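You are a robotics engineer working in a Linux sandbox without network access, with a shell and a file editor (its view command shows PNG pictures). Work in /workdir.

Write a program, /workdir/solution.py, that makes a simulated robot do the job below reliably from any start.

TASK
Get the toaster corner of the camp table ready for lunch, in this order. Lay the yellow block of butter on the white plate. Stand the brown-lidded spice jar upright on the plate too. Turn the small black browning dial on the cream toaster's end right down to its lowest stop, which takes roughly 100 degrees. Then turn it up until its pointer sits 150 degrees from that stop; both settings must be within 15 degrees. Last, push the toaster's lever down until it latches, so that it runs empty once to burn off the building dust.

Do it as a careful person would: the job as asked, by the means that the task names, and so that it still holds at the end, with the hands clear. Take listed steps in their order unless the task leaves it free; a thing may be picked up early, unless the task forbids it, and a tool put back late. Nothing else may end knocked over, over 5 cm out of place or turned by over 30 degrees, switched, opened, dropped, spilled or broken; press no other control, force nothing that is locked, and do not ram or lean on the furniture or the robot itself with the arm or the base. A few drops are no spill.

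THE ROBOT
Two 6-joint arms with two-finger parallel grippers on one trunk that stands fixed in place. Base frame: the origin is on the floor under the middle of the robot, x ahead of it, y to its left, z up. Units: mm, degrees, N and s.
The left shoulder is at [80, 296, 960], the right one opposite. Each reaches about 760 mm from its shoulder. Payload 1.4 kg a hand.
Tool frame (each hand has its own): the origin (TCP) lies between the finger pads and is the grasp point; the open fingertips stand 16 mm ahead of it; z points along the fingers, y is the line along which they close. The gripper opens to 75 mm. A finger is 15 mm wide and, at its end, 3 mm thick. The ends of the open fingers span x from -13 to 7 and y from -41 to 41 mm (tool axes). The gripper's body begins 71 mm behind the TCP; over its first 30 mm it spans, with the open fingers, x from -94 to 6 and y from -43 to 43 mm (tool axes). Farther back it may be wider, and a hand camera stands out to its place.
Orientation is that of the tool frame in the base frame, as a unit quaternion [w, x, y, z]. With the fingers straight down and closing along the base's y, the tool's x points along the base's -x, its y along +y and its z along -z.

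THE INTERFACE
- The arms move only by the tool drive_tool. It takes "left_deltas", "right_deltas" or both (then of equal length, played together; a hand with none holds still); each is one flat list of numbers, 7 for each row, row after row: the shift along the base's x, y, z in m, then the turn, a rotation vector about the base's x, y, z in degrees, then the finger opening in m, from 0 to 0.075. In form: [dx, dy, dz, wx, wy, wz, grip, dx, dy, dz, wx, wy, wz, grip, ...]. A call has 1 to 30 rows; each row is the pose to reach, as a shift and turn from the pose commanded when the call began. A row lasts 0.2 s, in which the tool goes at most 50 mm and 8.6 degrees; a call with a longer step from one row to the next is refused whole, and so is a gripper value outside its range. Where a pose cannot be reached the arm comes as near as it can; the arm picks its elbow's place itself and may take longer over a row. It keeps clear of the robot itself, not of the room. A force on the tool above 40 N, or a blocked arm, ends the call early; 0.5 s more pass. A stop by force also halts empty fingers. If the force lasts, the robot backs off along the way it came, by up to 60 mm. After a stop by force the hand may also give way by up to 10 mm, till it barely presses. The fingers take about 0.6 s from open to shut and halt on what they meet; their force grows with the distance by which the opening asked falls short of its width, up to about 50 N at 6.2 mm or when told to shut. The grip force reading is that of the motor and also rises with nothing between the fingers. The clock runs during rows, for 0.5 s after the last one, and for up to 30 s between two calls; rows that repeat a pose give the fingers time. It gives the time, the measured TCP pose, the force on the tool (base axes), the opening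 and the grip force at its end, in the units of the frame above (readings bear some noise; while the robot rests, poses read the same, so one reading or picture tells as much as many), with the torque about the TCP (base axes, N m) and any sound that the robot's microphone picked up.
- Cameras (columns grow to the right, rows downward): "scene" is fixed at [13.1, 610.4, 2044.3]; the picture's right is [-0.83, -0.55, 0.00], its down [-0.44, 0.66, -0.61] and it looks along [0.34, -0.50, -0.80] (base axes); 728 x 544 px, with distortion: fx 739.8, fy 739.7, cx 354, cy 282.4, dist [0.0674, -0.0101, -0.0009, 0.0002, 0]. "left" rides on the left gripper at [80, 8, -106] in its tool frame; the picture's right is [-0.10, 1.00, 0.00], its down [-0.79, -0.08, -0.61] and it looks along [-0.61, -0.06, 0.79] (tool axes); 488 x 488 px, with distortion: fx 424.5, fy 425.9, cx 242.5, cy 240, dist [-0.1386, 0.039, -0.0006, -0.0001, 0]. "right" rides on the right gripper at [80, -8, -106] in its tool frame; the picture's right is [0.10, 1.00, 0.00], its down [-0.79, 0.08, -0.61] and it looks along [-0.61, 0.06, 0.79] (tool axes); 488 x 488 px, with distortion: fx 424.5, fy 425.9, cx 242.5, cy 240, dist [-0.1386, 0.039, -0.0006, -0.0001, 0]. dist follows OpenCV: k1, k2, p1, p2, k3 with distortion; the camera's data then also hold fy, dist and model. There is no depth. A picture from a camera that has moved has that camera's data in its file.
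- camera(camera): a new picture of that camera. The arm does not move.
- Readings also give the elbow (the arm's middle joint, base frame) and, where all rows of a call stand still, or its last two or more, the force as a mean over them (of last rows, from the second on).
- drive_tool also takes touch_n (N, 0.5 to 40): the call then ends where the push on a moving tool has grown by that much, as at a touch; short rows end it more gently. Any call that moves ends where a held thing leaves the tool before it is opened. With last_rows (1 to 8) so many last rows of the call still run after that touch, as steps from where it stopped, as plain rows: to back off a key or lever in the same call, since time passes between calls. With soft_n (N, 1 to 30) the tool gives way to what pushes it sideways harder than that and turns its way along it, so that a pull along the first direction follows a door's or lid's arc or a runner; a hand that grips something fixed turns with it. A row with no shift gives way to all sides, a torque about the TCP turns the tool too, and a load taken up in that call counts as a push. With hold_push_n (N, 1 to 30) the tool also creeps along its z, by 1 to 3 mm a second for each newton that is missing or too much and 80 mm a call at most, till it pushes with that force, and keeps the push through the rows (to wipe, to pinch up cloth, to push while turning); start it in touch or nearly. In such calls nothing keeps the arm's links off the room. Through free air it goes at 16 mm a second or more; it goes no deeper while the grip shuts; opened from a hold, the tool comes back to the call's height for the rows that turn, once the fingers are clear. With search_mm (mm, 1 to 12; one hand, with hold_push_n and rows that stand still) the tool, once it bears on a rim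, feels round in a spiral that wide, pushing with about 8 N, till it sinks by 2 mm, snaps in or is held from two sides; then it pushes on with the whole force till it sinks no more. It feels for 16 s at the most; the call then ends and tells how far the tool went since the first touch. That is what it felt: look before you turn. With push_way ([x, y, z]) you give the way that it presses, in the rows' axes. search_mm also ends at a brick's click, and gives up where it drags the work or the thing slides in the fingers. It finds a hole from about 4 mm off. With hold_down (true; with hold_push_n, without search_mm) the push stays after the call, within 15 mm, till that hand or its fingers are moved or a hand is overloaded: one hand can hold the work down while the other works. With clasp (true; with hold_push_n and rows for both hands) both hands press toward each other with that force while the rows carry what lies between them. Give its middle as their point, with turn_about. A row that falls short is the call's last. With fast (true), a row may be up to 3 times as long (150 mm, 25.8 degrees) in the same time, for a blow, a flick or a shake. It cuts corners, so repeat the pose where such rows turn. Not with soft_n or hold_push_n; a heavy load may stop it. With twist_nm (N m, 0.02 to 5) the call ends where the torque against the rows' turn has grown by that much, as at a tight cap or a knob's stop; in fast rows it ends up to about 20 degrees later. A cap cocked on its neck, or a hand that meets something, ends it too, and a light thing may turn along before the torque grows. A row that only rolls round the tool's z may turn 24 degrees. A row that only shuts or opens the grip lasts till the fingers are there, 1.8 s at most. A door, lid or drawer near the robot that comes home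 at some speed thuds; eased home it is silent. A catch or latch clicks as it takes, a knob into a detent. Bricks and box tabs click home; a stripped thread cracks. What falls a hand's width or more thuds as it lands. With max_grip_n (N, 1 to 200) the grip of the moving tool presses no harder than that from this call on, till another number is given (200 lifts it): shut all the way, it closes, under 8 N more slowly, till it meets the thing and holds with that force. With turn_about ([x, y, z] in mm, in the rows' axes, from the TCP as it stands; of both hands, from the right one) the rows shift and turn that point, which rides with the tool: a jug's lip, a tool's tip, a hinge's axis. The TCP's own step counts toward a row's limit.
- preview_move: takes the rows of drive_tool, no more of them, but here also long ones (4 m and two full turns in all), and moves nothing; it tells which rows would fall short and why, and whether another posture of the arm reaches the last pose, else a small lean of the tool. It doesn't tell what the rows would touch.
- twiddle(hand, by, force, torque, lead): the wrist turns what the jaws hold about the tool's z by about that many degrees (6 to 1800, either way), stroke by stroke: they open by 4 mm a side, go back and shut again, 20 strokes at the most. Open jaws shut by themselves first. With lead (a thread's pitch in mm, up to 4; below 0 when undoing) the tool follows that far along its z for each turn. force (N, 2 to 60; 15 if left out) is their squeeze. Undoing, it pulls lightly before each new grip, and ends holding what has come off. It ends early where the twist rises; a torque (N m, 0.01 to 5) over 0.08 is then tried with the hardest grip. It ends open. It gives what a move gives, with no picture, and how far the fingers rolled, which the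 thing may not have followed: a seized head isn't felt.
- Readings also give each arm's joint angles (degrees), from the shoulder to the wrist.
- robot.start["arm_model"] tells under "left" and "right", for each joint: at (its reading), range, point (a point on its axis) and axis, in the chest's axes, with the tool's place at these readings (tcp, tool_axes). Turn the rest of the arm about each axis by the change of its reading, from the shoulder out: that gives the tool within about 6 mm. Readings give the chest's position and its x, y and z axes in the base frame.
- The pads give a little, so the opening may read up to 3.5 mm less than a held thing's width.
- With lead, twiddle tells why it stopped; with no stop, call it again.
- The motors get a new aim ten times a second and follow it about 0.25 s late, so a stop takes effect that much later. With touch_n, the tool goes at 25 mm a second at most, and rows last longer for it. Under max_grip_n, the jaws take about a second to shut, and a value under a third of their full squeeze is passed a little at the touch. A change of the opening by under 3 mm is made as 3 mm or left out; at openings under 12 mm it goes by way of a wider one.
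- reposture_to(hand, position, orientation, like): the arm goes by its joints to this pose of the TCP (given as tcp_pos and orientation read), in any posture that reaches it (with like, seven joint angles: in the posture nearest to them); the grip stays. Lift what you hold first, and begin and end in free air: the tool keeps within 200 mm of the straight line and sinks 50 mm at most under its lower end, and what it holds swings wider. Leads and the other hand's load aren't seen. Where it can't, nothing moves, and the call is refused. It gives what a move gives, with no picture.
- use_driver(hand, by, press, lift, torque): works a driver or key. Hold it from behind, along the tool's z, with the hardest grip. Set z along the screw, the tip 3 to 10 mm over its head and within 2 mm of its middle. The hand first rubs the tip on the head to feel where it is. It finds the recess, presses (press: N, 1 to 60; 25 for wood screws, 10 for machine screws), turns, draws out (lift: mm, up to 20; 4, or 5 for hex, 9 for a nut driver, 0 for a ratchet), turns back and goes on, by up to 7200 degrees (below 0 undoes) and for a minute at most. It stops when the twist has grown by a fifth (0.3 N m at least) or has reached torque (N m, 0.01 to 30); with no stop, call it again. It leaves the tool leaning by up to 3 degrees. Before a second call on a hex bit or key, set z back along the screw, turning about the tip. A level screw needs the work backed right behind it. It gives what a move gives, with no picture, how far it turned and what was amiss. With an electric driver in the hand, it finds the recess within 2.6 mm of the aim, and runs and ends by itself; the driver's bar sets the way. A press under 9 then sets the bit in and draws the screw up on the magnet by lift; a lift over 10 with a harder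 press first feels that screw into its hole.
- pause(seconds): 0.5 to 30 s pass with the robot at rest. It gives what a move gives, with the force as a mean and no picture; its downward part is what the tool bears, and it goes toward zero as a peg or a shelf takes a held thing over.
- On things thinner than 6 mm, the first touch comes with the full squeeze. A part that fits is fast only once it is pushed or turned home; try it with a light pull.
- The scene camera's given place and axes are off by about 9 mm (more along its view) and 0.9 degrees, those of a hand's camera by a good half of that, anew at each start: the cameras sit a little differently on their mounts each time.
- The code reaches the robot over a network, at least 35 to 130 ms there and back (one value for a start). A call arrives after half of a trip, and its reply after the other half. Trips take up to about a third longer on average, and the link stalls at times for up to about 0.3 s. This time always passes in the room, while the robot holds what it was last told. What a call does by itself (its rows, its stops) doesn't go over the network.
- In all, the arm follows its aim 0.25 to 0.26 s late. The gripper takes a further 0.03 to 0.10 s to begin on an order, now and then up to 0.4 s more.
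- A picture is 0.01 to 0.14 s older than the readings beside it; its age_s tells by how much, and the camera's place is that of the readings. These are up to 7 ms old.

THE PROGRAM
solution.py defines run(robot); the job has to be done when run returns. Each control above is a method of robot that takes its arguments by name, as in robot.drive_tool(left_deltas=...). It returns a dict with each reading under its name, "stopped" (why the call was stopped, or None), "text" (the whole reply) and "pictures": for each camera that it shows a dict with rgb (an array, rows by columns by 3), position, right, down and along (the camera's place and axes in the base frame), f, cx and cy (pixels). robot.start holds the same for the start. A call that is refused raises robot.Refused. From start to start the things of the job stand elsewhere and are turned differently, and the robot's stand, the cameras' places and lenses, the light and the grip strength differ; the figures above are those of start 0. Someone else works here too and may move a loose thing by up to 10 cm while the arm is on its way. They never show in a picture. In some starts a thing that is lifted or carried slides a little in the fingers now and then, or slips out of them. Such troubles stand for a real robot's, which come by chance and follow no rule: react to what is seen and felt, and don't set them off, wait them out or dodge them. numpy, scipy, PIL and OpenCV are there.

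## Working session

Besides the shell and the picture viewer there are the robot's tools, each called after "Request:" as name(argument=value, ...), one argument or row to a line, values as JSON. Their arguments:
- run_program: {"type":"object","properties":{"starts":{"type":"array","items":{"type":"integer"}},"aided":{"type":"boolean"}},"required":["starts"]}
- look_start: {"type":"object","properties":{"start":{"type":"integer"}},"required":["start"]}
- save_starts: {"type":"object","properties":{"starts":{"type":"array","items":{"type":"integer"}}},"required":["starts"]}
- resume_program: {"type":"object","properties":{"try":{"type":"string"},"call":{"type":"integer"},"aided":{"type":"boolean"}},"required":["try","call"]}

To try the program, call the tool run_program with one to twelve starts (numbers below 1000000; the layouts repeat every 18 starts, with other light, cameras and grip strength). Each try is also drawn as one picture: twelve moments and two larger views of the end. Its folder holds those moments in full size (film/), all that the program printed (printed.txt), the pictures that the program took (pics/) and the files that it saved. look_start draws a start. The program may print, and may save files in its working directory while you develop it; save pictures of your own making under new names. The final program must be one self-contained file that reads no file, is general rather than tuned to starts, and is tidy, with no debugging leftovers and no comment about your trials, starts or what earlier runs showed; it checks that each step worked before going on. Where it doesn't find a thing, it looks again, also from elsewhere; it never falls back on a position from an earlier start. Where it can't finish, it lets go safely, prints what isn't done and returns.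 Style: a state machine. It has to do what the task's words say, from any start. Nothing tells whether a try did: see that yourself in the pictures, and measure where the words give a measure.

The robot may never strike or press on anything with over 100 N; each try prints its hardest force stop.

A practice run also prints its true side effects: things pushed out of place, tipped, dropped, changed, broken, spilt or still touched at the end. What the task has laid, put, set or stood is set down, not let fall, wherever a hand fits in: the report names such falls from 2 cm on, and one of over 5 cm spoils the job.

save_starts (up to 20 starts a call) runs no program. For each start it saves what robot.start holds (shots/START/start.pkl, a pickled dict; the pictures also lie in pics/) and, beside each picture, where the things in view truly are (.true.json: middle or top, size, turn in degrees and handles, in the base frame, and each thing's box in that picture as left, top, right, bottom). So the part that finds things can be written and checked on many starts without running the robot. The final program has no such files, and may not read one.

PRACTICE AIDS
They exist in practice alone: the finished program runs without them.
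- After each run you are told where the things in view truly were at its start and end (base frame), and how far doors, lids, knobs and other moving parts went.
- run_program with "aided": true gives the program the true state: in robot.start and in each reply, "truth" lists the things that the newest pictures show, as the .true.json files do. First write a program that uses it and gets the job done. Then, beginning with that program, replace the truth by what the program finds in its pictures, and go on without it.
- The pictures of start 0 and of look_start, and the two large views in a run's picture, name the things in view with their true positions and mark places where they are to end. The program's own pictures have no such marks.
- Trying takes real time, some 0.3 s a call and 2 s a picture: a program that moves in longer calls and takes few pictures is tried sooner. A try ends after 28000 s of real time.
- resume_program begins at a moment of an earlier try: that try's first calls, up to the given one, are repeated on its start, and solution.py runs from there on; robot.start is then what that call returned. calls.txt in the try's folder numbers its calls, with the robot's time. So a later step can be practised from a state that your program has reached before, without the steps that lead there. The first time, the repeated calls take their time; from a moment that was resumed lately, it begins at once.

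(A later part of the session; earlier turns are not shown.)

View /tmp/o.png

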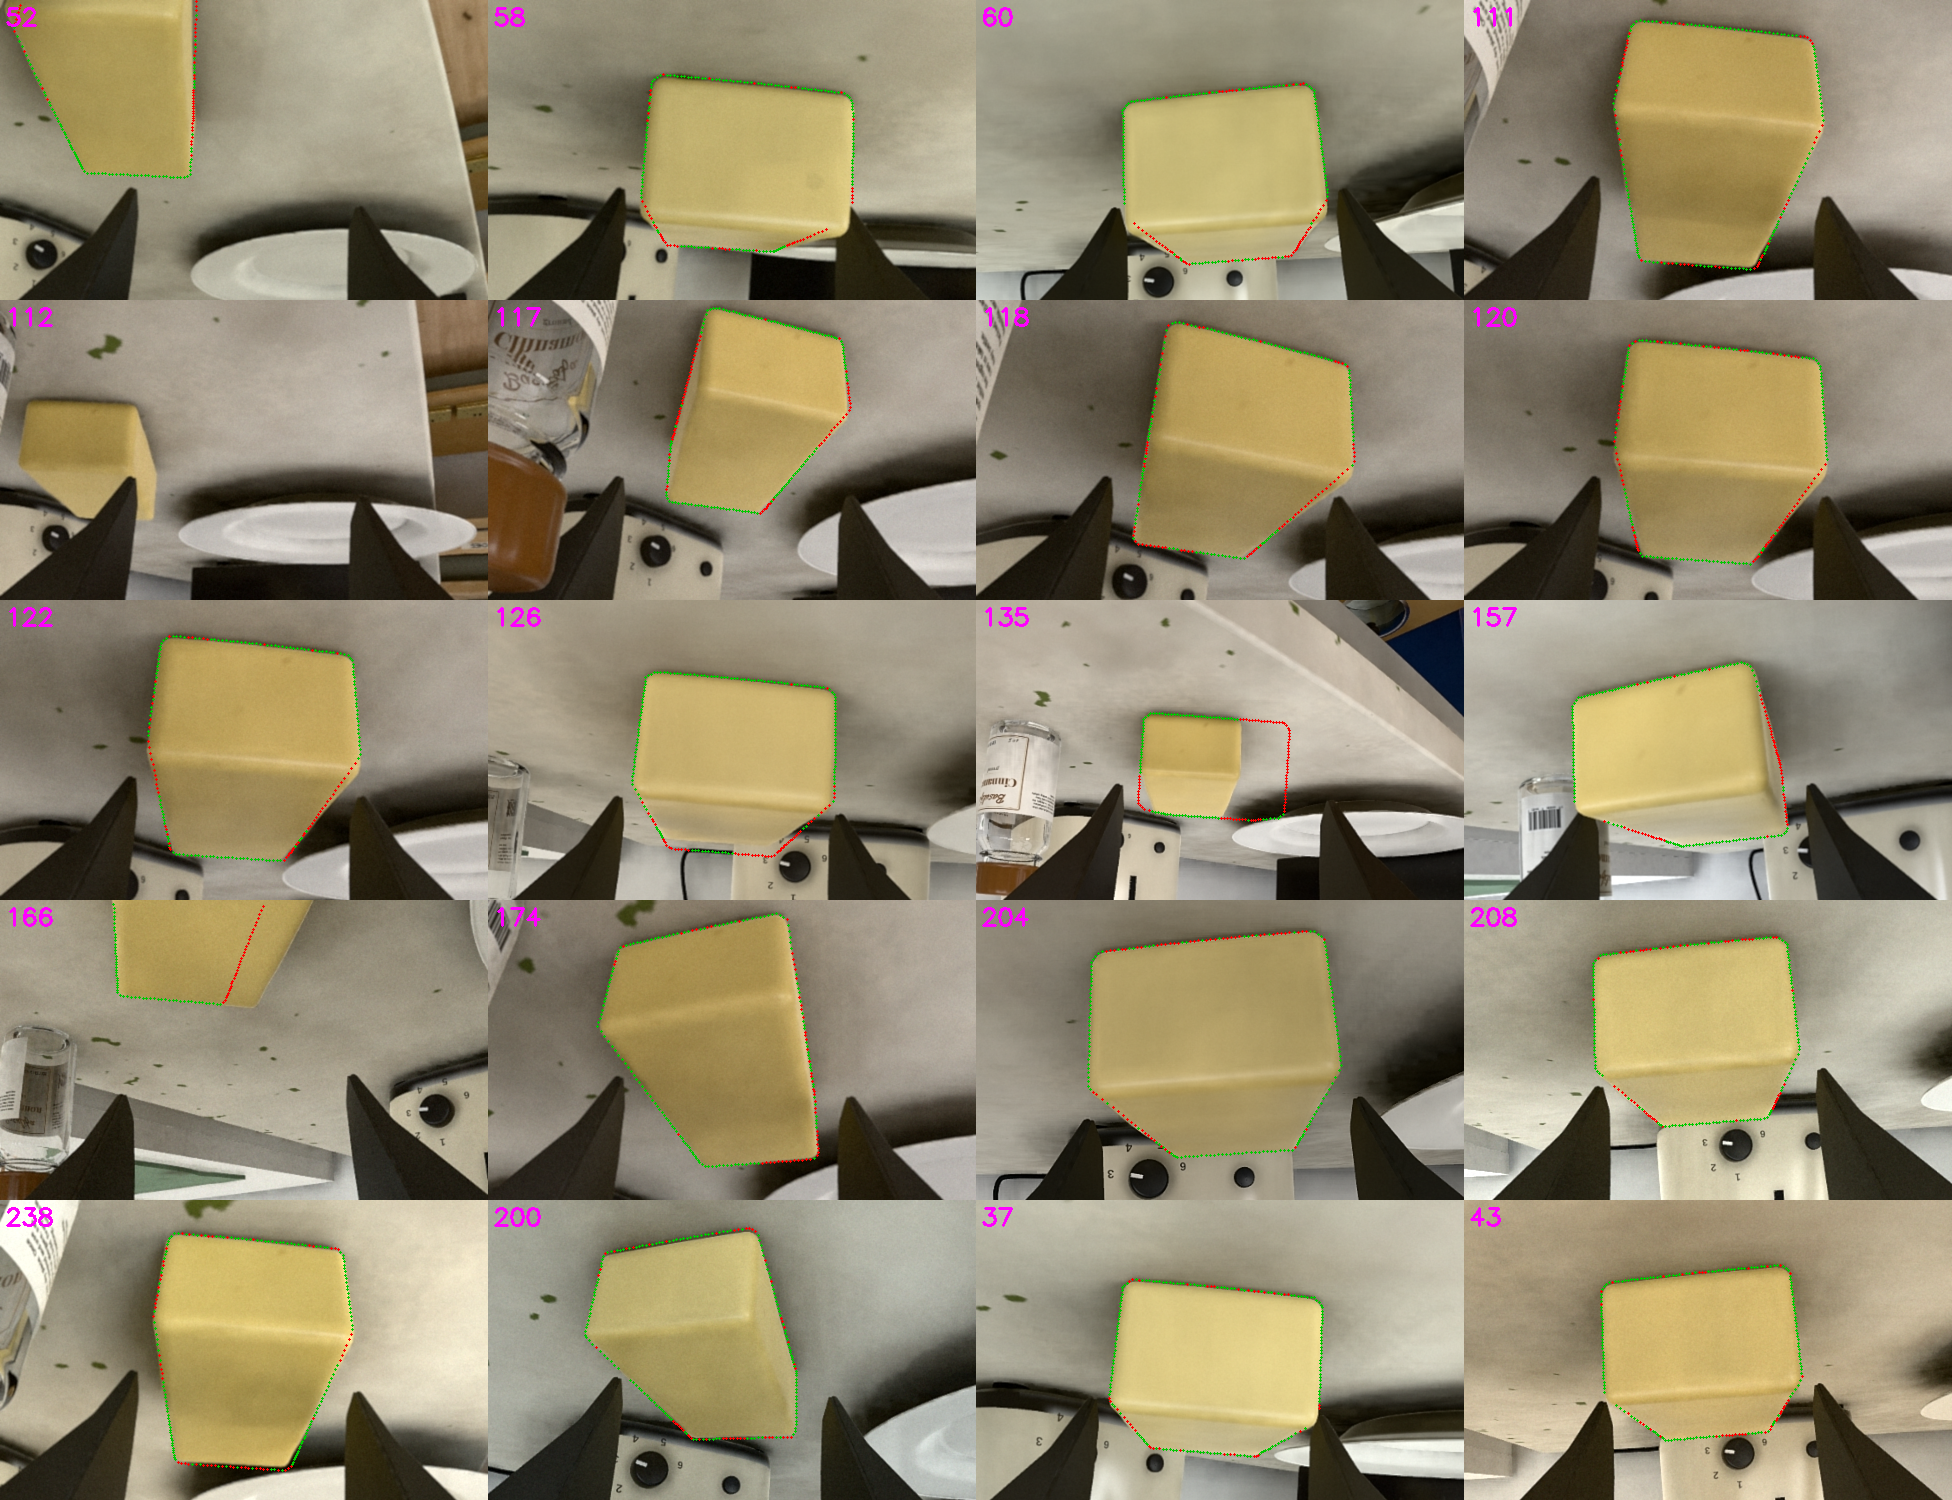

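Request:
run_program(
  starts=[1048,1049,1050,1051,1052,1053,1054,1055,1056,1057,1058,1059],
)

```text
start 1048: the program ran to its end; ended at 356 s after 180 calls; force stops 0; side effects: none; picture: runs/053_start1048/film.png
truly, at the start (base frame, mm): butter middle [439.0, -37.0, 898.0], turned -13.0 degrees; dinner plate middle [512.0, 184.0, 892.0], turned 93.0 degrees; spice jar middle [543.0, -68.0, 930.0], turned -31.0 degrees; toaster browning dial middle [662.0, 20.0, 918.0], turned to 100.0 degrees (shut 0.0, open 250.0); toaster lever middle [771.0, 50.0, 1006.0], slid to -0.0 (shut 0.0, open 76.0); microwave power dial middle [380.0, 426.0, 1074.0], turned to 180.0 degrees (shut 0.0, open 180.0); lid middle [543.0, -68.0, 974.0], turned -31.0 degrees; microwave door middle [408.0, 656.0, 1021.0], turned to 0.0 degrees (shut 0.0, open 100.0); toaster cancel button middle [665.0, 80.0, 918.0], slid to -0.0 (shut 0.0, open 2.0)
truly, at the end (base frame, mm): butter middle [515.0, 210.0, 904.0], turned -10.0 degrees; dinner plate middle [512.0, 184.0, 892.0], turned 93.0 degrees; spice jar middle [490.0, 155.0, 936.0], turned -36.0 degrees; toaster browning dial middle [661.0, 19.0, 918.0], turned to 149.9 degrees (shut 0.0, open 250.0); toaster lever middle [770.0, 49.0, 931.0], slid to 75.4 (shut 0.0, open 76.0); microwave timer dial middle [380.0, 426.0, 977.0], turned to 0.0 degrees (shut 0.0, open 300.0); microwave power dial middle [380.0, 426.0, 1074.0], turned to 180.0 degrees (shut 0.0, open 180.0); lid middle [490.0, 155.0, 981.0], turned -36.0 degrees; microwave door middle [408.0, 656.0, 1021.0], turned to 0.0 degrees (shut 0.0, open 100.0)
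truly, parts that move: toaster browning dial turns from 0 (shut) to 250 (open) degrees: 100 at the start, 0 to 156.4 on the way, 149.9 at the end; toaster lever slides from 0 (shut) to 76 (open) mm: -0 at the start, -0 to 75.4 on the way, 75.4 at the end; microwave power dial turns from 0 (shut) to 180 (open) degrees: 180 at the start, 180 to 180 on the way, 180 at the end; microwave door turns from 0 (shut) to 100 (open) degrees: 0 at the start, 0 to 0 on the way, 0 at the end; toaster cancel button slides from 0 (shut) to 2 (open) mm: -0 at the start, -0 to -0 on the way, -0 at the end; microwave timer dial turns from 0 (shut) to 300 (open) degrees: 0 at the start, 0 to 0 on the way, 0 at the end
done: butter laid on the plate
PICK: the jar is 13 mm from where it was
done: spice jar stood on the plate
done: dial turned down to its stop
done: dial turned up by 150 degrees
done: lever latched

start 1049: the program ran to its end; ended at 333 s after 164 calls; force stops 0; side effects: none; picture: runs/053_start1049/film.png
truly, at the start (base frame, mm): butter middle [435.0, -113.0, 898.0], turned -56.0 degrees; dinner plate middle [466.0, 120.0, 892.0], turned 90.0 degrees; spice jar middle [400.0, -242.0, 930.0], turned -9.0 degrees; toaster browning dial middle [612.0, -80.0, 918.0], turned to 100.0 degrees (shut 0.0, open 250.0); toaster lever middle [721.0, -50.0, 1006.0], slid to -0.0 (shut 0.0, open 76.0); microwave power dial middle [330.0, 327.0, 1074.0], turned to 180.0 degrees (shut 0.0, open 180.0); microwave timer dial middle [330.0, 327.0, 977.0], turned to 0.0 degrees (shut 0.0, open 300.0); slice of bread middle [538.0, 332.0, 1157.0]; lid middle [400.0, -242.0, 974.0], turned -9.0 degrees; slice of bread middle [537.0, 472.0, 1157.0];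 microwave door middle [358.0, 556.0, 1021.0], turned to 0.0 degrees (shut 0.0, open 100.0); green hand towel middle [639.0, -572.0, 913.0], its own corners [[768.0, -399.0, 913.0], [526.0, -396.0, 913.0], [517.0, -737.0, 913.0], [760.0, -740.0, 913.0]], 100% lying open
truly, at the end (base frame, mm): butter middle [476.0, 148.0, 904.0], turned -21.0 degrees; dinner plate middle [466.0, 120.0, 892.0], turned 90.0 degrees; spice jar middle [457.0, 84.0, 936.0], turned -10.0 degrees; toaster browning dial middle [612.0, -80.0, 918.0], turned to 149.5 degrees (shut 0.0, open 250.0); toaster lever middle [721.0, -50.0, 931.0], slid to 75.4 (shut 0.0, open 76.0); microwave timer dial middle [330.0, 327.0, 977.0], turned to 0.0 degrees (shut 0.0, open 300.0); microwave power dial middle [330.0, 327.0, 1074.0], turned to 180.0 degrees (shut 0.0, open 180.0); microwave door middle [358.0, 556.0, 1021.0], turned to 0.0 degrees (shut 0.0, open 100.0); lid middle [457.0, 84.0, 981.0], turned -10.0 degrees; slice of bread middle [538.0, 332.0, 1157.0]; slice of bread middle [537.0, 472.0, 1157.0]
truly, parts that move: toaster browning dial turns from 0 (shut) to 250 (open) degrees: 100 at the start, 0 to 149.5 on the way, 149.5 at the end; toaster lever slides from 0 (shut) to 76 (open) mm: -0 at the start, -0 to 75.4 on the way, 75.4 at the end; microwave power dial turns from 0 (shut) to 180 (open) degrees: 180 at the start, 180 to 180 on the way, 180 at the end; microwave timer dial turns from 0 (shut) to 300 (open) degrees: 0 at the start, 0 to 0 on the way, 0 at the end; microwave door turns from 0 (shut) to 100 (open) degrees: 0 at the start, 0 to 0 on the way, 0 at the end; toaster cancel button slides from 0 (shut) to 2 (open) mm: -0 at the start, -0 to -0 on the way,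 -0 at the end
done: butter laid on the plate
done: spice jar stood on the plate
done: dial turned down to its stop
done: dial turned up by 150 degrees
done: lever latched

start 1050: the program ran to its end; ended at 386 s after 186 calls; force stops 0; side effects: none; picture: runs/053_start1050/film.png
truly, at the start (base frame, mm): butter middle [493.0, -107.0, 898.0], turned 67.0 degrees; dinner plate middle [473.0, 115.0, 892.0], turned -3.0 degrees; spice jar middle [518.0, -208.0, 930.0], turned 145.0 degrees; toaster browning dial middle [662.0, -30.0, 918.0], turned to 100.0 degrees (shut 0.0, open 250.0); toaster lever middle [771.0, 0.0, 1006.0], slid to -0.0 (shut 0.0, open 76.0); microwave timer dial middle [380.0, 377.0, 977.0], turned to 0.0 degrees (shut 0.0, open 300.0); microwave power dial middle [380.0, 377.0, 1074.0], turned to 180.0 degrees (shut 0.0, open 180.0); lid middle [518.0, -208.0, 974.0], turned 145.0 degrees; microwave door middle [408.0, 606.0, 1021.0], turned to 0.0 degrees (shut 0.0, open 100.0); toaster cancel button middle [665.0, 30.0, 918.0], slid to -0.0 (shut 0.0, open 2.0); green hand towel middle [689.0, -522.0, 913.0], its own corners [[818.0, -349.0, 913.0], [576.0, -346.0, 913.0], [567.0, -687.0, 913.0], [810.0, -690.0, 913.0]], 100% lying open
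truly, at the end (base frame, mm): butter middle [462.0, 138.0, 904.0], turned 30.0 degrees; dinner plate middle [473.0, 115.0, 892.0], turned -3.0 degrees; spice jar middle [490.0, 77.0, 936.0], turned -158.0 degrees; toaster browning dial middle [662.0, -29.0, 918.0], turned to 150.1 degrees (shut 0.0, open 250.0); toaster lever middle [771.0, 0.0, 931.0], slid to 75.4 (shut 0.0, open 76.0); microwave timer dial middle [380.0, 377.0, 977.0], turned to 0.0 degrees (shut 0.0, open 300.0); microwave power dial middle [380.0, 377.0, 1074.0], turned to 180.0 degrees (shut 0.0, open 180.0); lid middle [490.0, 77.0, 981.0], turned -158.0 degrees; microwave door middle [408.0, 606.0, 1021.0], turned to 0.0 degrees (shut 0.0, open 100.0)
truly, parts that move: toaster browning dial turns from 0 (shut) to 250 (open) degrees: 100 at the start, 0 to 150.2 on the way, 150.1 at the end; toaster lever slides from 0 (shut) to 76 (open) mm: -0 at the start, -0 to 75.4 on the way, 75.4 at the end; microwave timer dial turns from 0 (shut) to 300 (open) degrees: 0 at the start, 0 to 0 on the way, 0 at the end; microwave power dial turns from 0 (shut) to 180 (open) degrees: 180 at the start, 180 to 180 on the way, 180 at the end; microwave door turns from 0 (shut) to 100 (open) degrees: 0 at the start, 0 to 0 on the way, 0 at the end; toaster cancel button slides from 0 (shut) to 2 (open) mm: -0 at the start, -0 to -0 on the way, -0 at the end
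PICK: the right arm was stopped: stopped in row 4 (right hand): the held thing left the tool; the commanded pose is now the measured one
done: butter laid on the plate
done: spice jar stood on the plate
done: dial turned down to its stop
done: dial turned up by 150 degrees
done: lever latched

start 1051: the program ran to its end; ended at 381 s after 189 calls; force stops 0; side effects: none; picture: runs/053_start1051/film.png
truly, at the start (base frame, mm): butter middle [557.0, -110.0, 898.0], turned 168.0 degrees; dinner plate middle [568.0, 109.0, 892.0], turned 92.0 degrees; spice jar middle [596.0, -247.0, 930.0], turned 19.0 degrees; toaster browning dial middle [712.0, -80.0, 918.0], turned to 100.0 degrees (shut 0.0, open 250.0); toaster lever middle [821.0, -50.0, 1006.0], slid to -0.0 (shut 0.0, open 76.0); microwave power dial middle [430.0, 327.0, 1074.0], turned to 180.0 degrees (shut 0.0, open 180.0); lid middle [596.0, -247.0, 974.0], turned 19.0 degrees; microwave door middle [458.0, 556.0, 1021.0], turned to 0.0 degrees (shut 0.0, open 100.0); slice of bread middle [638.0, 329.0, 1157.0]
truly, at the end (base frame, mm): butter middle [581.0, 132.0, 904.0], turned 160.0 degrees; dinner plate middle [568.0, 109.0, 892.0], turned 92.0 degrees; spice jar middle [554.0, 72.0, 936.0], turned 32.0 degrees; toaster browning dial middle [711.0, -80.0, 918.0], turned to 150.5 degrees (shut 0.0, open 250.0); toaster lever middle [821.0, -50.0, 931.0], slid to 75.4 (shut 0.0, open 76.0); microwave timer dial middle [430.0, 327.0, 977.0], turned to 0.0 degrees (shut 0.0, open 300.0); microwave power dial middle [430.0, 327.0, 1074.0], turned to 180.0 degrees (shut 0.0, open 180.0); microwave door middle [458.0, 556.0, 1021.0], turned to 0.0 degrees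 (shut 0.0, open 100.0); lid middle [554.0, 72.0, 981.0], turned 32.0 degrees
truly, parts that move: toaster browning dial turns from 0 (shut) to 250 (open) degrees: 100 at the start, -0 to 150.7 on the way, 150.5 at the end; toaster lever slides from 0 (shut) to 76 (open) mm: -0 at the start, -0 to 75.4 on the way, 75.4 at the end; microwave power dial turns from 0 (shut) to 180 (open) degrees: 180 at the start, 180 to 180 on the way, 180 at the end; microwave door turns from 0 (shut) to 100 (open) degrees: 0 at the start, 0 to 0 on the way, 0 at the end; microwave timer dial turns from 0 (shut) to 300 (open) degrees: 0 at the start, 0 to 0 on the way, 0 at the end; toaster cancel button slides from 0 (shut) to 2 (open) mm: -0 at the start, -0 to -0 on the way, -0 at the end
done: butter laid on the plate
done: spice jar stood on the plate
done: dial turned down to its stop
done: dial turned up by 150 degrees
done: lever latched

start 1052: the program ran to its end; ended at 316 s after 151 calls; force stops 0; side effects: none; picture: runs/053_start1052/film.png
truly, at the start (base frame, mm): butter middle [472.0, 0.0, 898.0], turned -153.0 degrees; dinner plate middle [510.0, 230.0, 892.0], turned 180.0 degrees; spice jar middle [449.0, -130.0, 930.0], turned 89.0 degrees; toaster browning dial middle [662.0, 20.0, 918.0], turned to 100.0 degrees (shut 0.0, open 250.0); toaster lever middle [771.0, 50.0, 1006.0], slid to -0.0 (shut 0.0, open 76.0); lid middle [449.0, -130.0, 974.0], turned 89.0 degrees; microwave door middle [408.0, 656.0, 1021.0], turned to 0.0 degrees (shut 0.0, open 100.0); green hand towel middle [689.0, -472.0, 913.0], its own corners [[818.0, -299.0, 913.0], [576.0, -296.0, 913.0], [567.0, -637.0, 913.0], [810.0, -640.0, 913.0]],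 100% lying open; toaster cancel button middle [665.0, 80.0, 918.0], slid to -0.0 (shut 0.0, open 2.0)
truly, at the end (base frame, mm): butter middle [503.0, 255.0, 904.0], turned -160.0 degrees; dinner plate middle [510.0, 230.0, 892.0], turned -180.0 degrees; spice jar middle [531.0, 190.0, 936.0], turned 92.0 degrees; toaster browning dial middle [661.0, 21.0, 918.0], turned to 150.4 degrees (shut 0.0, open 250.0); toaster lever middle [771.0, 50.0, 931.0], slid to 75.4 (shut 0.0, open 76.0); microwave timer dial middle [380.0, 426.0, 977.0], turned to 0.0 degrees (shut 0.0, open 300.0); microwave power dial middle [380.0, 426.0, 1074.0], turned to 180.0 degrees (shut 0.0, open 180.0); lid middle [531.0, 190.0, 981.0], turned 92.0 degrees; microwave door middle [408.0, 656.0, 1021.0], turned to 0.0 degrees (shut 0.0, open 100.0)
truly, parts that move: toaster browning dial turns from 0 (shut) to 250 (open) degrees: 100 at the start, -0 to 151.3 on the way, 150.4 at the end; toaster lever slides from 0 (shut) to 76 (open) mm: -0 at the start, -0 to 75.4 on the way, 75.4 at the end; microwave door turns from 0 (shut) to 100 (open) degrees: 0 at the start, 0 to 0 on the way, 0 at the end; toaster cancel button slides from 0 (shut) to 2 (open) mm: -0 at the start, -0 to -0 on the way, -0 at the end; microwave timer dial turns from 0 (shut) to 300 (open) degrees: 0 at the start, 0 to 0 on the way, 0 at the end; microwave power dial turns from 0 (shut) to 180 (open) degrees: 180 at the start, 180 to 180 on the way, 180 at the end
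done: butter laid on the plate
done: spice jar stood on the plate
done: dial turned down to its stop
done: dial turned up by 150 degrees
done: lever latched

start 1053: the program ran to its end; ended at 327 s after 157 calls; force stops 1, the hardest at 40 N; side effects: none; picture: runs/053_start1053/film.png
truly, at the start (base frame, mm): butter middle [366.0, -152.0, 898.0], turned 36.0 degrees; dinner plate middle [460.0, 130.0, 892.0], turned 180.0 degrees; spice jar middle [482.0, -211.0, 930.0], turned -28.0 degrees; toaster browning dial middle [612.0, -80.0, 918.0], turned to 100.0 degrees (shut 0.0, open 250.0); toaster lever middle [721.0, -50.0, 1006.0], slid to -0.0 (shut 0.0, open 76.0); microwave power dial middle [330.0, 327.0, 1074.0], turned to 180.0 degrees (shut 0.0, open 180.0); slice of bread middle [431.0, 431.0, 1157.0]; microwave timer dial middle [330.0, 327.0, 977.0], turned to 0.0 degrees (shut 0.0, open 300.0); microwave door middle [358.0, 556.0, 1021.0], turned to 0.0 degrees (shut 0.0, open 100.0); slice of bread middle [431.0, 571.0, 1157.0]; lid middle [482.0, -211.0, 974.0], turned -28.0 degrees; green hand towel middle [639.0, -572.0, 913.0], its own corners [[768.0, -399.0, 913.0], [526.0, -396.0, 913.0], [517.0, -737.0, 913.0], [760.0, -740.0, 913.0]], 100% lying open
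truly, at the end (base frame, mm): butter middle [434.0, 142.0, 904.0], turned 60.0 degrees; dinner plate middle [460.0, 130.0, 892.0], turned -180.0 degrees; spice jar middle [492.0, 104.0, 936.0], turned -29.0 degrees; toaster browning dial middle [612.0, -79.0, 918.0], turned to 149.5 degrees (shut 0.0, open 250.0); toaster lever middle [721.0, -50.0, 931.0], slid to 75.4 (shut 0.0, open 76.0); microwave timer dial middle [330.0, 327.0, 977.0], turned to 0.0 degrees (shut 0.0, open 300.0); microwave power dial middle [330.0, 327.0, 1074.0], turned to 180.0 degrees (shut 0.0, open 180.0); microwave door middle [358.0, 556.0, 1021.0], turned to 0.0 degrees (shut 0.0, open 100.0); slice of bread middle [431.0, 431.0, 1157.0]; lid middle [492.0, 104.0, 981.0], turned -29.0 degrees; slice of bread middle [431.0, 571.0, 1157.0]
truly, parts that move: toaster browning dial turns from 0 (shut) to 250 (open) degrees: 100 at the start, -0 to 149.5 on the way, 149.5 at the end; toaster lever slides from 0 (shut) to 76 (open) mm: -0 at the start, -0 to 75.4 on the way, 75.4 at the end; microwave power dial turns from 0 (shut) to 180 (open) degrees: 180 at the start, 180 to 180 on the way, 180 at the end; microwave timer dial turns from 0 (shut) to 300 (open) degrees: 0 at the start, 0 to 0 on the way, 0 at the end; microwave door turns from 0 (shut) to 100 (open) degrees: 0 at the start, 0 to 0 on the way, 0 at the end; toaster cancel button slides from 0 (shut) to 2 (open) mm: -0 at the start, -0 to -0 on the way, -0 at the end
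PICK: the butter is not in sight where it was
done: butter laid on the plate
done: spice jar stood on the plate
done: dial turned down to its stop
done: dial turned up by 150 degrees
PRESS_LEVER: the right arm was stopped: stopped in row 22 (right hand): the force on the tool passed its limit at 40 N (the readings are from after the stop); the commanded pose is now the measured one
done: lever latched

start 1054: the program ran to its end; ended at 299 s after 150 calls; force stops 0; side effects: none; picture: runs/053_start1054/film.png
truly, at the start (base frame, mm): butter middle [446.0, -58.0, 898.0], turned -14.0 degrees; dinner plate middle [472.0, 143.0, 892.0], turned 2.0 degrees; spice jar middle [547.0, -208.0, 930.0], turned -108.0 degrees; toaster browning dial middle [662.0, -30.0, 918.0], turned to 100.0 degrees (shut 0.0, open 250.0); toaster lever middle [771.0, 0.0, 1006.0], slid to -0.0 (shut 0.0, open 76.0); microwave timer dial middle [380.0, 377.0, 977.0], turned to 0.0 degrees (shut 0.0, open 300.0); microwave power dial middle [380.0, 377.0, 1074.0], turned to 180.0 degrees (shut 0.0, open 180.0); lid middle [547.0, -208.0, 974.0], turned -108.0 degrees; microwave door middle [408.0, 606.0, 1021.0], turned to 0.0 degrees (shut 0.0, open 100.0); toaster cancel button middle [665.0, 30.0, 918.0], slid to -0.0 (shut 0.0, open 2.0); slice of bread middle [588.0, 414.0, 1157.0]; green hand towel middle [689.0, -522.0, 913.0], its own corners [[818.0, -349.0, 913.0], [576.0, -346.0, 913.0], [567.0, -687.0, 913.0], [810.0, -690.0, 913.0]], 100% lying open
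truly, at the end (base frame, mm): butter middle [482.0, 173.0, 904.0], turned -9.0 degrees; dinner plate middle [472.0, 143.0, 892.0], turned 2.0 degrees; spice jar middle [477.0, 107.0, 936.0], turned -89.0 degrees; toaster browning dial middle [661.0, -29.0, 918.0], turned to 150.1 degrees (shut 0.0, open 250.0); toaster lever middle [771.0, 0.0, 931.0], slid to 75.4 (shut 0.0, open 76.0); microwave timer dial middle [380.0, 377.0, 977.0], turned to 0.0 degrees (shut 0.0, open 300.0); microwave power dial middle [380.0, 377.0, 1074.0], turned to 180.0 degrees (shut 0.0, open 180.0); lid middle [477.0, 107.0, 981.0], turned -89.0 degrees; microwave door middle [408.0, 606.0, 1021.0], turned to 0.0 degrees (shut 0.0, open 100.0)
truly, parts that move: toaster browning dial turns from 0 (shut) to 250 (open) degrees: 100 at the start, 0 to 150.2 on the way, 150.1 at the end; toaster lever slides from 0 (shut) to 76 (open) mm: -0 at the start, -0 to 75.4 on the way, 75.4 at the end; microwave timer dial turns from 0 (shut) to 300 (open) degrees: 0 at the start, 0 to 0 on the way, 0 at the end; microwave power dial turns from 0 (shut) to 180 (open) degrees: 180 at the start, 180 to 180 on the way, 180 at the end; microwave door turns from 0 (shut) to 100 (open) degrees: 0 at the start, 0 to 0 on the way, 0 at the end; toaster cancel button slides from 0 (shut) to 2 (open) mm: -0 at the start, -0 to -0 on the way, -0 at the end
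done: butter laid on the plate
done: spice jar stood on the plate
done: dial turned down to its stop
done: dial turned up by 150 degrees
done: lever latched

start 1055: the program ran to its end; ended at 442 s after 240 calls; force stops 0; side effects: none; picture: runs/053_start1055/film.png
truly, at the start (base frame, mm): butter middle [538.0, -125.0, 898.0], turned -29.0 degrees; dinner plate middle [495.0, 162.0, 892.0], turned 91.0 degrees; spice jar middle [438.0, -139.0, 930.0], turned -136.0 degrees; toaster browning dial middle [662.0, 20.0, 918.0], turned to 100.0 degrees (shut 0.0, open 250.0); toaster lever middle [771.0, 50.0, 1006.0], slid to -0.0 (shut 0.0, open 76.0); lid middle [438.0, -139.0, 974.0], turned -136.0 degrees; green hand towel middle [689.0, -472.0, 913.0], its own corners [[818.0, -299.0, 913.0], [576.0, -296.0, 913.0], [567.0, -637.0, 913.0], [810.0, -640.0, 913.0]], 100% lying open; toaster cancel button middle [665.0, 80.0, 918.0], slid to -0.0 (shut 0.0, open 2.0)
truly, at the end (base frame, mm): butter middle [476.0, 176.0, 904.0], turned 50.0 degrees; dinner plate middle [495.0, 162.0, 892.0], turned 91.0 degrees; spice jar middle [532.0, 138.0, 936.0], turned -119.0 degrees; toaster browning dial middle [661.0, 22.0, 918.0], turned to 150.5 degrees (shut 0.0, open 250.0); toaster lever middle [771.0, 51.0, 931.0], slid to 75.4 (shut 0.0, open 76.0); lid middle [532.0, 138.0, 981.0], turned -119.0 degrees
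truly, parts that move: toaster browning dial turns from 0 (shut) to 250 (open) degrees: 100 at the start, -0 to 150.7 on the way, 150.5 at the end; toaster lever slides from 0 (shut) to 76 (open) mm: -0 at the start, -0 to 75.4 on the way, 75.4 at the end; toaster cancel button slides from 0 (shut) to 2 (open) mm: -0 at the start, -0 to -0 on the way, -0 at the end
done: butter laid on the plate
done: spice jar stood on the plate
done: dial turned down to its stop
done: dial turned up by 150 degrees
done: lever latched

start 1056: the program ran to its end; ended at 409 s after 198 calls; force stops 0; side effects: none; picture: runs/053_start1056/film.png
truly, at the start (base frame, mm): butter middle [460.0, 10.0, 898.0], turned -78.0 degrees; dinner plate middle [560.0, 230.0, 892.0], turned 180.0 degrees; spice jar middle [490.0, -148.0, 930.0], turned -65.0 degrees; toaster browning dial middle [712.0, 20.0, 918.0], turned to 100.0 degrees (shut 0.0, open 250.0); toaster lever middle [821.0, 50.0, 1006.0], slid to -0.0 (shut 0.0, open 76.0); microwave timer dial middle [430.0, 426.0, 977.0], turned to 0.0 degrees (shut 0.0, open 300.0); lid middle [490.0, -148.0, 974.0], turned -65.0 degrees; microwave power dial middle [430.0, 426.0, 1074.0], turned to 180.0 degrees (shut 0.0, open 180.0); microwave door middle [458.0, 656.0, 1021.0], turned to 0.0 degrees (shut 0.0, open 100.0)
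truly, at the end (base frame, mm): butter middle [564.0, 259.0, 904.0], turned -21.0 degrees; dinner plate middle [560.0, 230.0, 892.0], turned 180.0 degrees; spice jar middle [541.0, 201.0, 936.0], turned -16.0 degrees; toaster browning dial middle [712.0, 20.0, 918.0], turned to 150.1 degrees (shut 0.0, open 250.0); toaster lever middle [821.0, 50.0, 931.0], slid to 75.4 (shut 0.0, open 76.0); microwave timer dial middle [430.0, 426.0, 977.0], turned to 0.0 degrees (shut 0.0, open 300.0); microwave power dial middle [430.0, 426.0, 1074.0], turned to 180.0 degrees (shut 0.0, open 180.0); lid middle [541.0, 201.0, 981.0], turned -16.0 degrees
truly, parts that move: toaster browning dial turns from 0 (shut) to 250 (open) degrees: 100 at the start, -0 to 151.4 on the way, 150.1 at the end; toaster lever slides from 0 (shut) to 76 (open) mm: -0 at the start, -0 to 75.4 on the way, 75.4 at the end; microwave timer dial turns from 0 (shut) to 300 (open) degrees: 0 at the start, 0 to 0 on the way, 0 at the end; microwave power dial turns from 0 (shut) to 180 (open) degrees: 180 at the start, 180 to 180 on the way, 180 at the end; microwave door turns from 0 (shut) to 100 (open) degrees: 0 at the start, 0 to 0 on the way, 0 at the end; toaster cancel button slides from 0 (shut) to 2 (open) mm: -0 at the start, -0 to -0 on the way, -0 at the end
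done: butter laid on the plate
done: spice jar stood on the plate
done: dial turned down to its stop
done: dial turned up by 150 degrees
CHECK_LEVER: the lever has come up again
done: lever latched

start 1057: the program ran to its end; ended at 347 s after 175 calls; force stops 0; side effects: none; picture: runs/053_start1057/film.png
truly, at the start (base frame, mm): butter middle [456.0, 5.0, 898.0], turned 122.0 degrees; dinner plate middle [524.0, 221.0, 892.0], turned -2.0 degrees; spice jar middle [583.0, -8.0, 930.0], turned -129.0 degrees; toaster browning dial middle [712.0, 20.0, 918.0], turned to 100.0 degrees (shut 0.0, open 250.0); toaster lever middle [821.0, 50.0, 1006.0], slid to -0.0 (shut 0.0, open 76.0); lid middle [583.0, -8.0, 974.0], turned -129.0 degrees
truly, at the end (base frame, mm): butter middle [534.0, 243.0, 904.0], turned 172.0 degrees; dinner plate middle [524.0, 221.0, 892.0], turned -2.0 degrees; spice jar middle [529.0, 178.0, 936.0], turned -99.0 degrees; toaster browning dial middle [711.0, 21.0, 918.0], turned to 150.0 degrees (shut 0.0, open 250.0); toaster lever middle [821.0, 50.0, 931.0], slid to 75.4 (shut 0.0, open 76.0); lid middle [529.0, 178.0, 981.0], turned -99.0 degrees
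truly, parts that move: toaster browning dial turns from 0 (shut) to 250 (open) degrees: 100 at the start, -0 to 153.7 on the way, 150 at the end; toaster lever slides from 0 (shut) to 76 (open) mm: -0 at the start, -0 to 75.4 on the way, 75.4 at the end; toaster cancel button slides from 0 (shut) to 2 (open) mm: -0 at the start, -0 to -0 on the way, -0 at the end
done: butter laid on the plate
done: spice jar stood on the plate
done: dial turned down to its stop
done: dial turned up by 150 degrees
done: lever latched

start 1058: the program ran to its end; ended at 361 s after 182 calls; force stops 0; side effects: none; picture: runs/053_start1058/film.png
truly, at the start (base frame, mm): butter middle [466.0, 12.0, 898.0], turned -13.0 degrees; dinner plate middle [426.0, 234.0, 892.0], turned -175.0 degrees; spice jar middle [478.0, -73.0, 930.0], turned 155.0 degrees; toaster browning dial middle [612.0, 20.0, 918.0], turned to 100.0 degrees (shut 0.0, open 250.0); toaster lever middle [721.0, 50.0, 1006.0], slid to -0.0 (shut 0.0, open 76.0); microwave power dial middle [330.0, 426.0, 1074.0], turned to 180.0 degrees (shut 0.0, open 180.0); microwave timer dial middle [330.0, 426.0, 977.0], turned to 0.0 degrees (shut 0.0, open 300.0); microwave door middle [358.0, 656.0, 1021.0], turned to 0.0 degrees (shut 0.0, open 100.0); toaster cancel button middle [615.0, 80.0, 918.0], slid to -0.0 (shut 0.0, open 2.0); slice of bread middle [608.0, 531.0, 1157.0]; lid middle [478.0, -73.0, 974.0], turned 155.0 degrees; green hand towel middle [639.0, -472.0, 913.0], its own corners [[768.0, -299.0, 913.0], [526.0, -296.0, 913.0], [517.0, -637.0, 913.0], [760.0, -640.0, 913.0]], 100% lying open
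truly, at the end (base frame, mm): butter middle [430.0, 265.0, 904.0], turned -11.0 degrees; dinner plate middle [426.0, 234.0, 892.0], turned -175.0 degrees; spice jar middle [421.0, 201.0, 936.0], turned 152.0 degrees; toaster browning dial middle [611.0, 20.0, 918.0], turned to 149.6 degrees (shut 0.0, open 250.0); toaster lever middle [721.0, 50.0, 931.0], slid to 75.4 (shut 0.0, open 76.0); microwave timer dial middle [330.0, 426.0, 977.0], turned to 0.0 degrees (shut 0.0, open 300.0); microwave power dial middle [330.0, 426.0, 1074.0], turned to 180.0 degrees (shut 0.0, open 180.0); lid middle [421.0, 201.0, 981.0], turned 152.0 degrees; microwave door middle [358.0, 656.0, 1021.0], turned to 0.0 degrees (shut 0.0, open 100.0)
truly, parts that move: toaster browning dial turns from 0 (shut) to 250 (open) degrees: 100 at the start, 0 to 155.1 on the way, 149.6 at the end; toaster lever slides from 0 (shut) to 76 (open) mm: -0 at the start, -0 to 75.4 on the way, 75.4 at the end; microwave power dial turns from 0 (shut) to 180 (open) degrees: 180 at the start, 180 to 180 on the way, 180 at the end; microwave timer dial turns from 0 (shut) to 300 (open) degrees: 0 at the start, 0 to 0 on the way, 0 at the end; microwave door turns from 0 (shut) to 100 (open) degrees: 0 at the start, 0 to 0 on the way, 0 at the end; toaster cancel button slides from 0 (shut) to 2 (open) mm: -0 at the start, -0 to -0 on the way, -0 at the end
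done: butter laid on the plate
done: spice jar stood on the plate
done: dial turned down to its stop
done: dial turned up by 150 degrees
done: lever latched

start 1059: the program ran to its end; ended at 304 s after 150 calls; force stops 1, the hardest at 43 N; side effects: none; picture: runs/053_start1059/film.png
truly, at the start (base frame, mm): butter middle [399.0, -98.0, 898.0], turned -81.0 degrees; dinner plate middle [510.0, 130.0, 892.0], turned 180.0 degrees; spice jar middle [533.0, -110.0, 930.0], turned -68.0 degrees; toaster browning dial middle [662.0, -80.0, 918.0], turned to 100.0 degrees (shut 0.0, open 250.0); toaster lever middle [771.0, -50.0, 1006.0], slid to -0.0 (shut 0.0, open 76.0); microwave door middle [408.0, 556.0, 1021.0], turned to 0.0 degrees (shut 0.0, open 100.0); microwave power dial middle [380.0, 327.0, 1074.0], turned to 180.0 degrees (shut 0.0, open 180.0); microwave timer dial middle [380.0, 327.0, 977.0], turned to 0.0 degrees (shut 0.0, open 300.0); lid middle [533.0, -110.0, 974.0], turned -68.0 degrees; slice of bread middle [533.0, 431.0, 1157.0]; slice of bread middle [533.0, 571.0, 1157.0]; microwave turntable middle [573.0, 548.0, 928.0], turned to 0.0 degrees (shut 0.0, open 90.0)
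truly, at the end (base frame, mm): butter middle [518.0, 152.0, 904.0], turned -20.0 degrees; dinner plate middle [510.0, 130.0, 892.0], turned 180.0 degrees; spice jar middle [499.0, 86.0, 936.0], turned -72.0 degrees; toaster browning dial middle [659.0, -82.0, 918.0], turned to 149.7 degrees (shut 0.0, open 250.0); toaster lever middle [768.0, -51.0, 931.0], slid to 75.4 (shut 0.0, open 76.0); microwave timer dial middle [380.0, 327.0, 977.0], turned to 0.0 degrees (shut 0.0, open 300.0); microwave power dial middle [380.0, 327.0, 1074.0], turned to 180.0 degrees (shut 0.0, open 180.0); microwave door middle [408.0, 556.0, 1021.0], turned to 0.0 degrees (shut 0.0, open 100.0); lid middle [499.0, 86.0, 981.0], turned -72.0 degrees; slice of bread middle [533.0, 431.0, 1157.0]
truly, parts that move: toaster browning dial turns from 0 (shut) to 250 (open) degrees: 100 at the start, -0 to 149.7 on the way, 149.7 at the end; toaster lever slides from 0 (shut) to 76 (open) mm: -0 at the start, -0 to 75.4 on the way, 75.4 at the end; microwave door turns from 0 (shut) to 100 (open) degrees: 0 at the start, 0 to 0 on the way, 0 at the end; microwave power dial turns from 0 (shut) to 180 (open) degrees: 180 at the start, 180 to 180 on the way, 180 at the end; microwave timer dial turns from 0 (shut) to 300 (open) degrees: 0 at the start, 0 to 0 on the way, 0 at the end; microwave turntable turns from 0 (shut) to 90 (open) degrees: 0 at the start, 0 to 0 on the way, 0 at the end; toaster cancel button slides from 0 (shut) to 2 (open) mm: -0 at the start, -0 to -0 on the way, -0 at the end
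done: butter laid on the plate
done: spice jar stood on the plate
done: dial turned down to its stop
done: dial turned up by 150 degrees
PRESS_LEVER: the right arm was stopped: stopped in row 17 (right hand): the force on the tool passed its limit at 43 N (the readings are from after the stop); the commanded pose is now the measured one
done: lever latched
```

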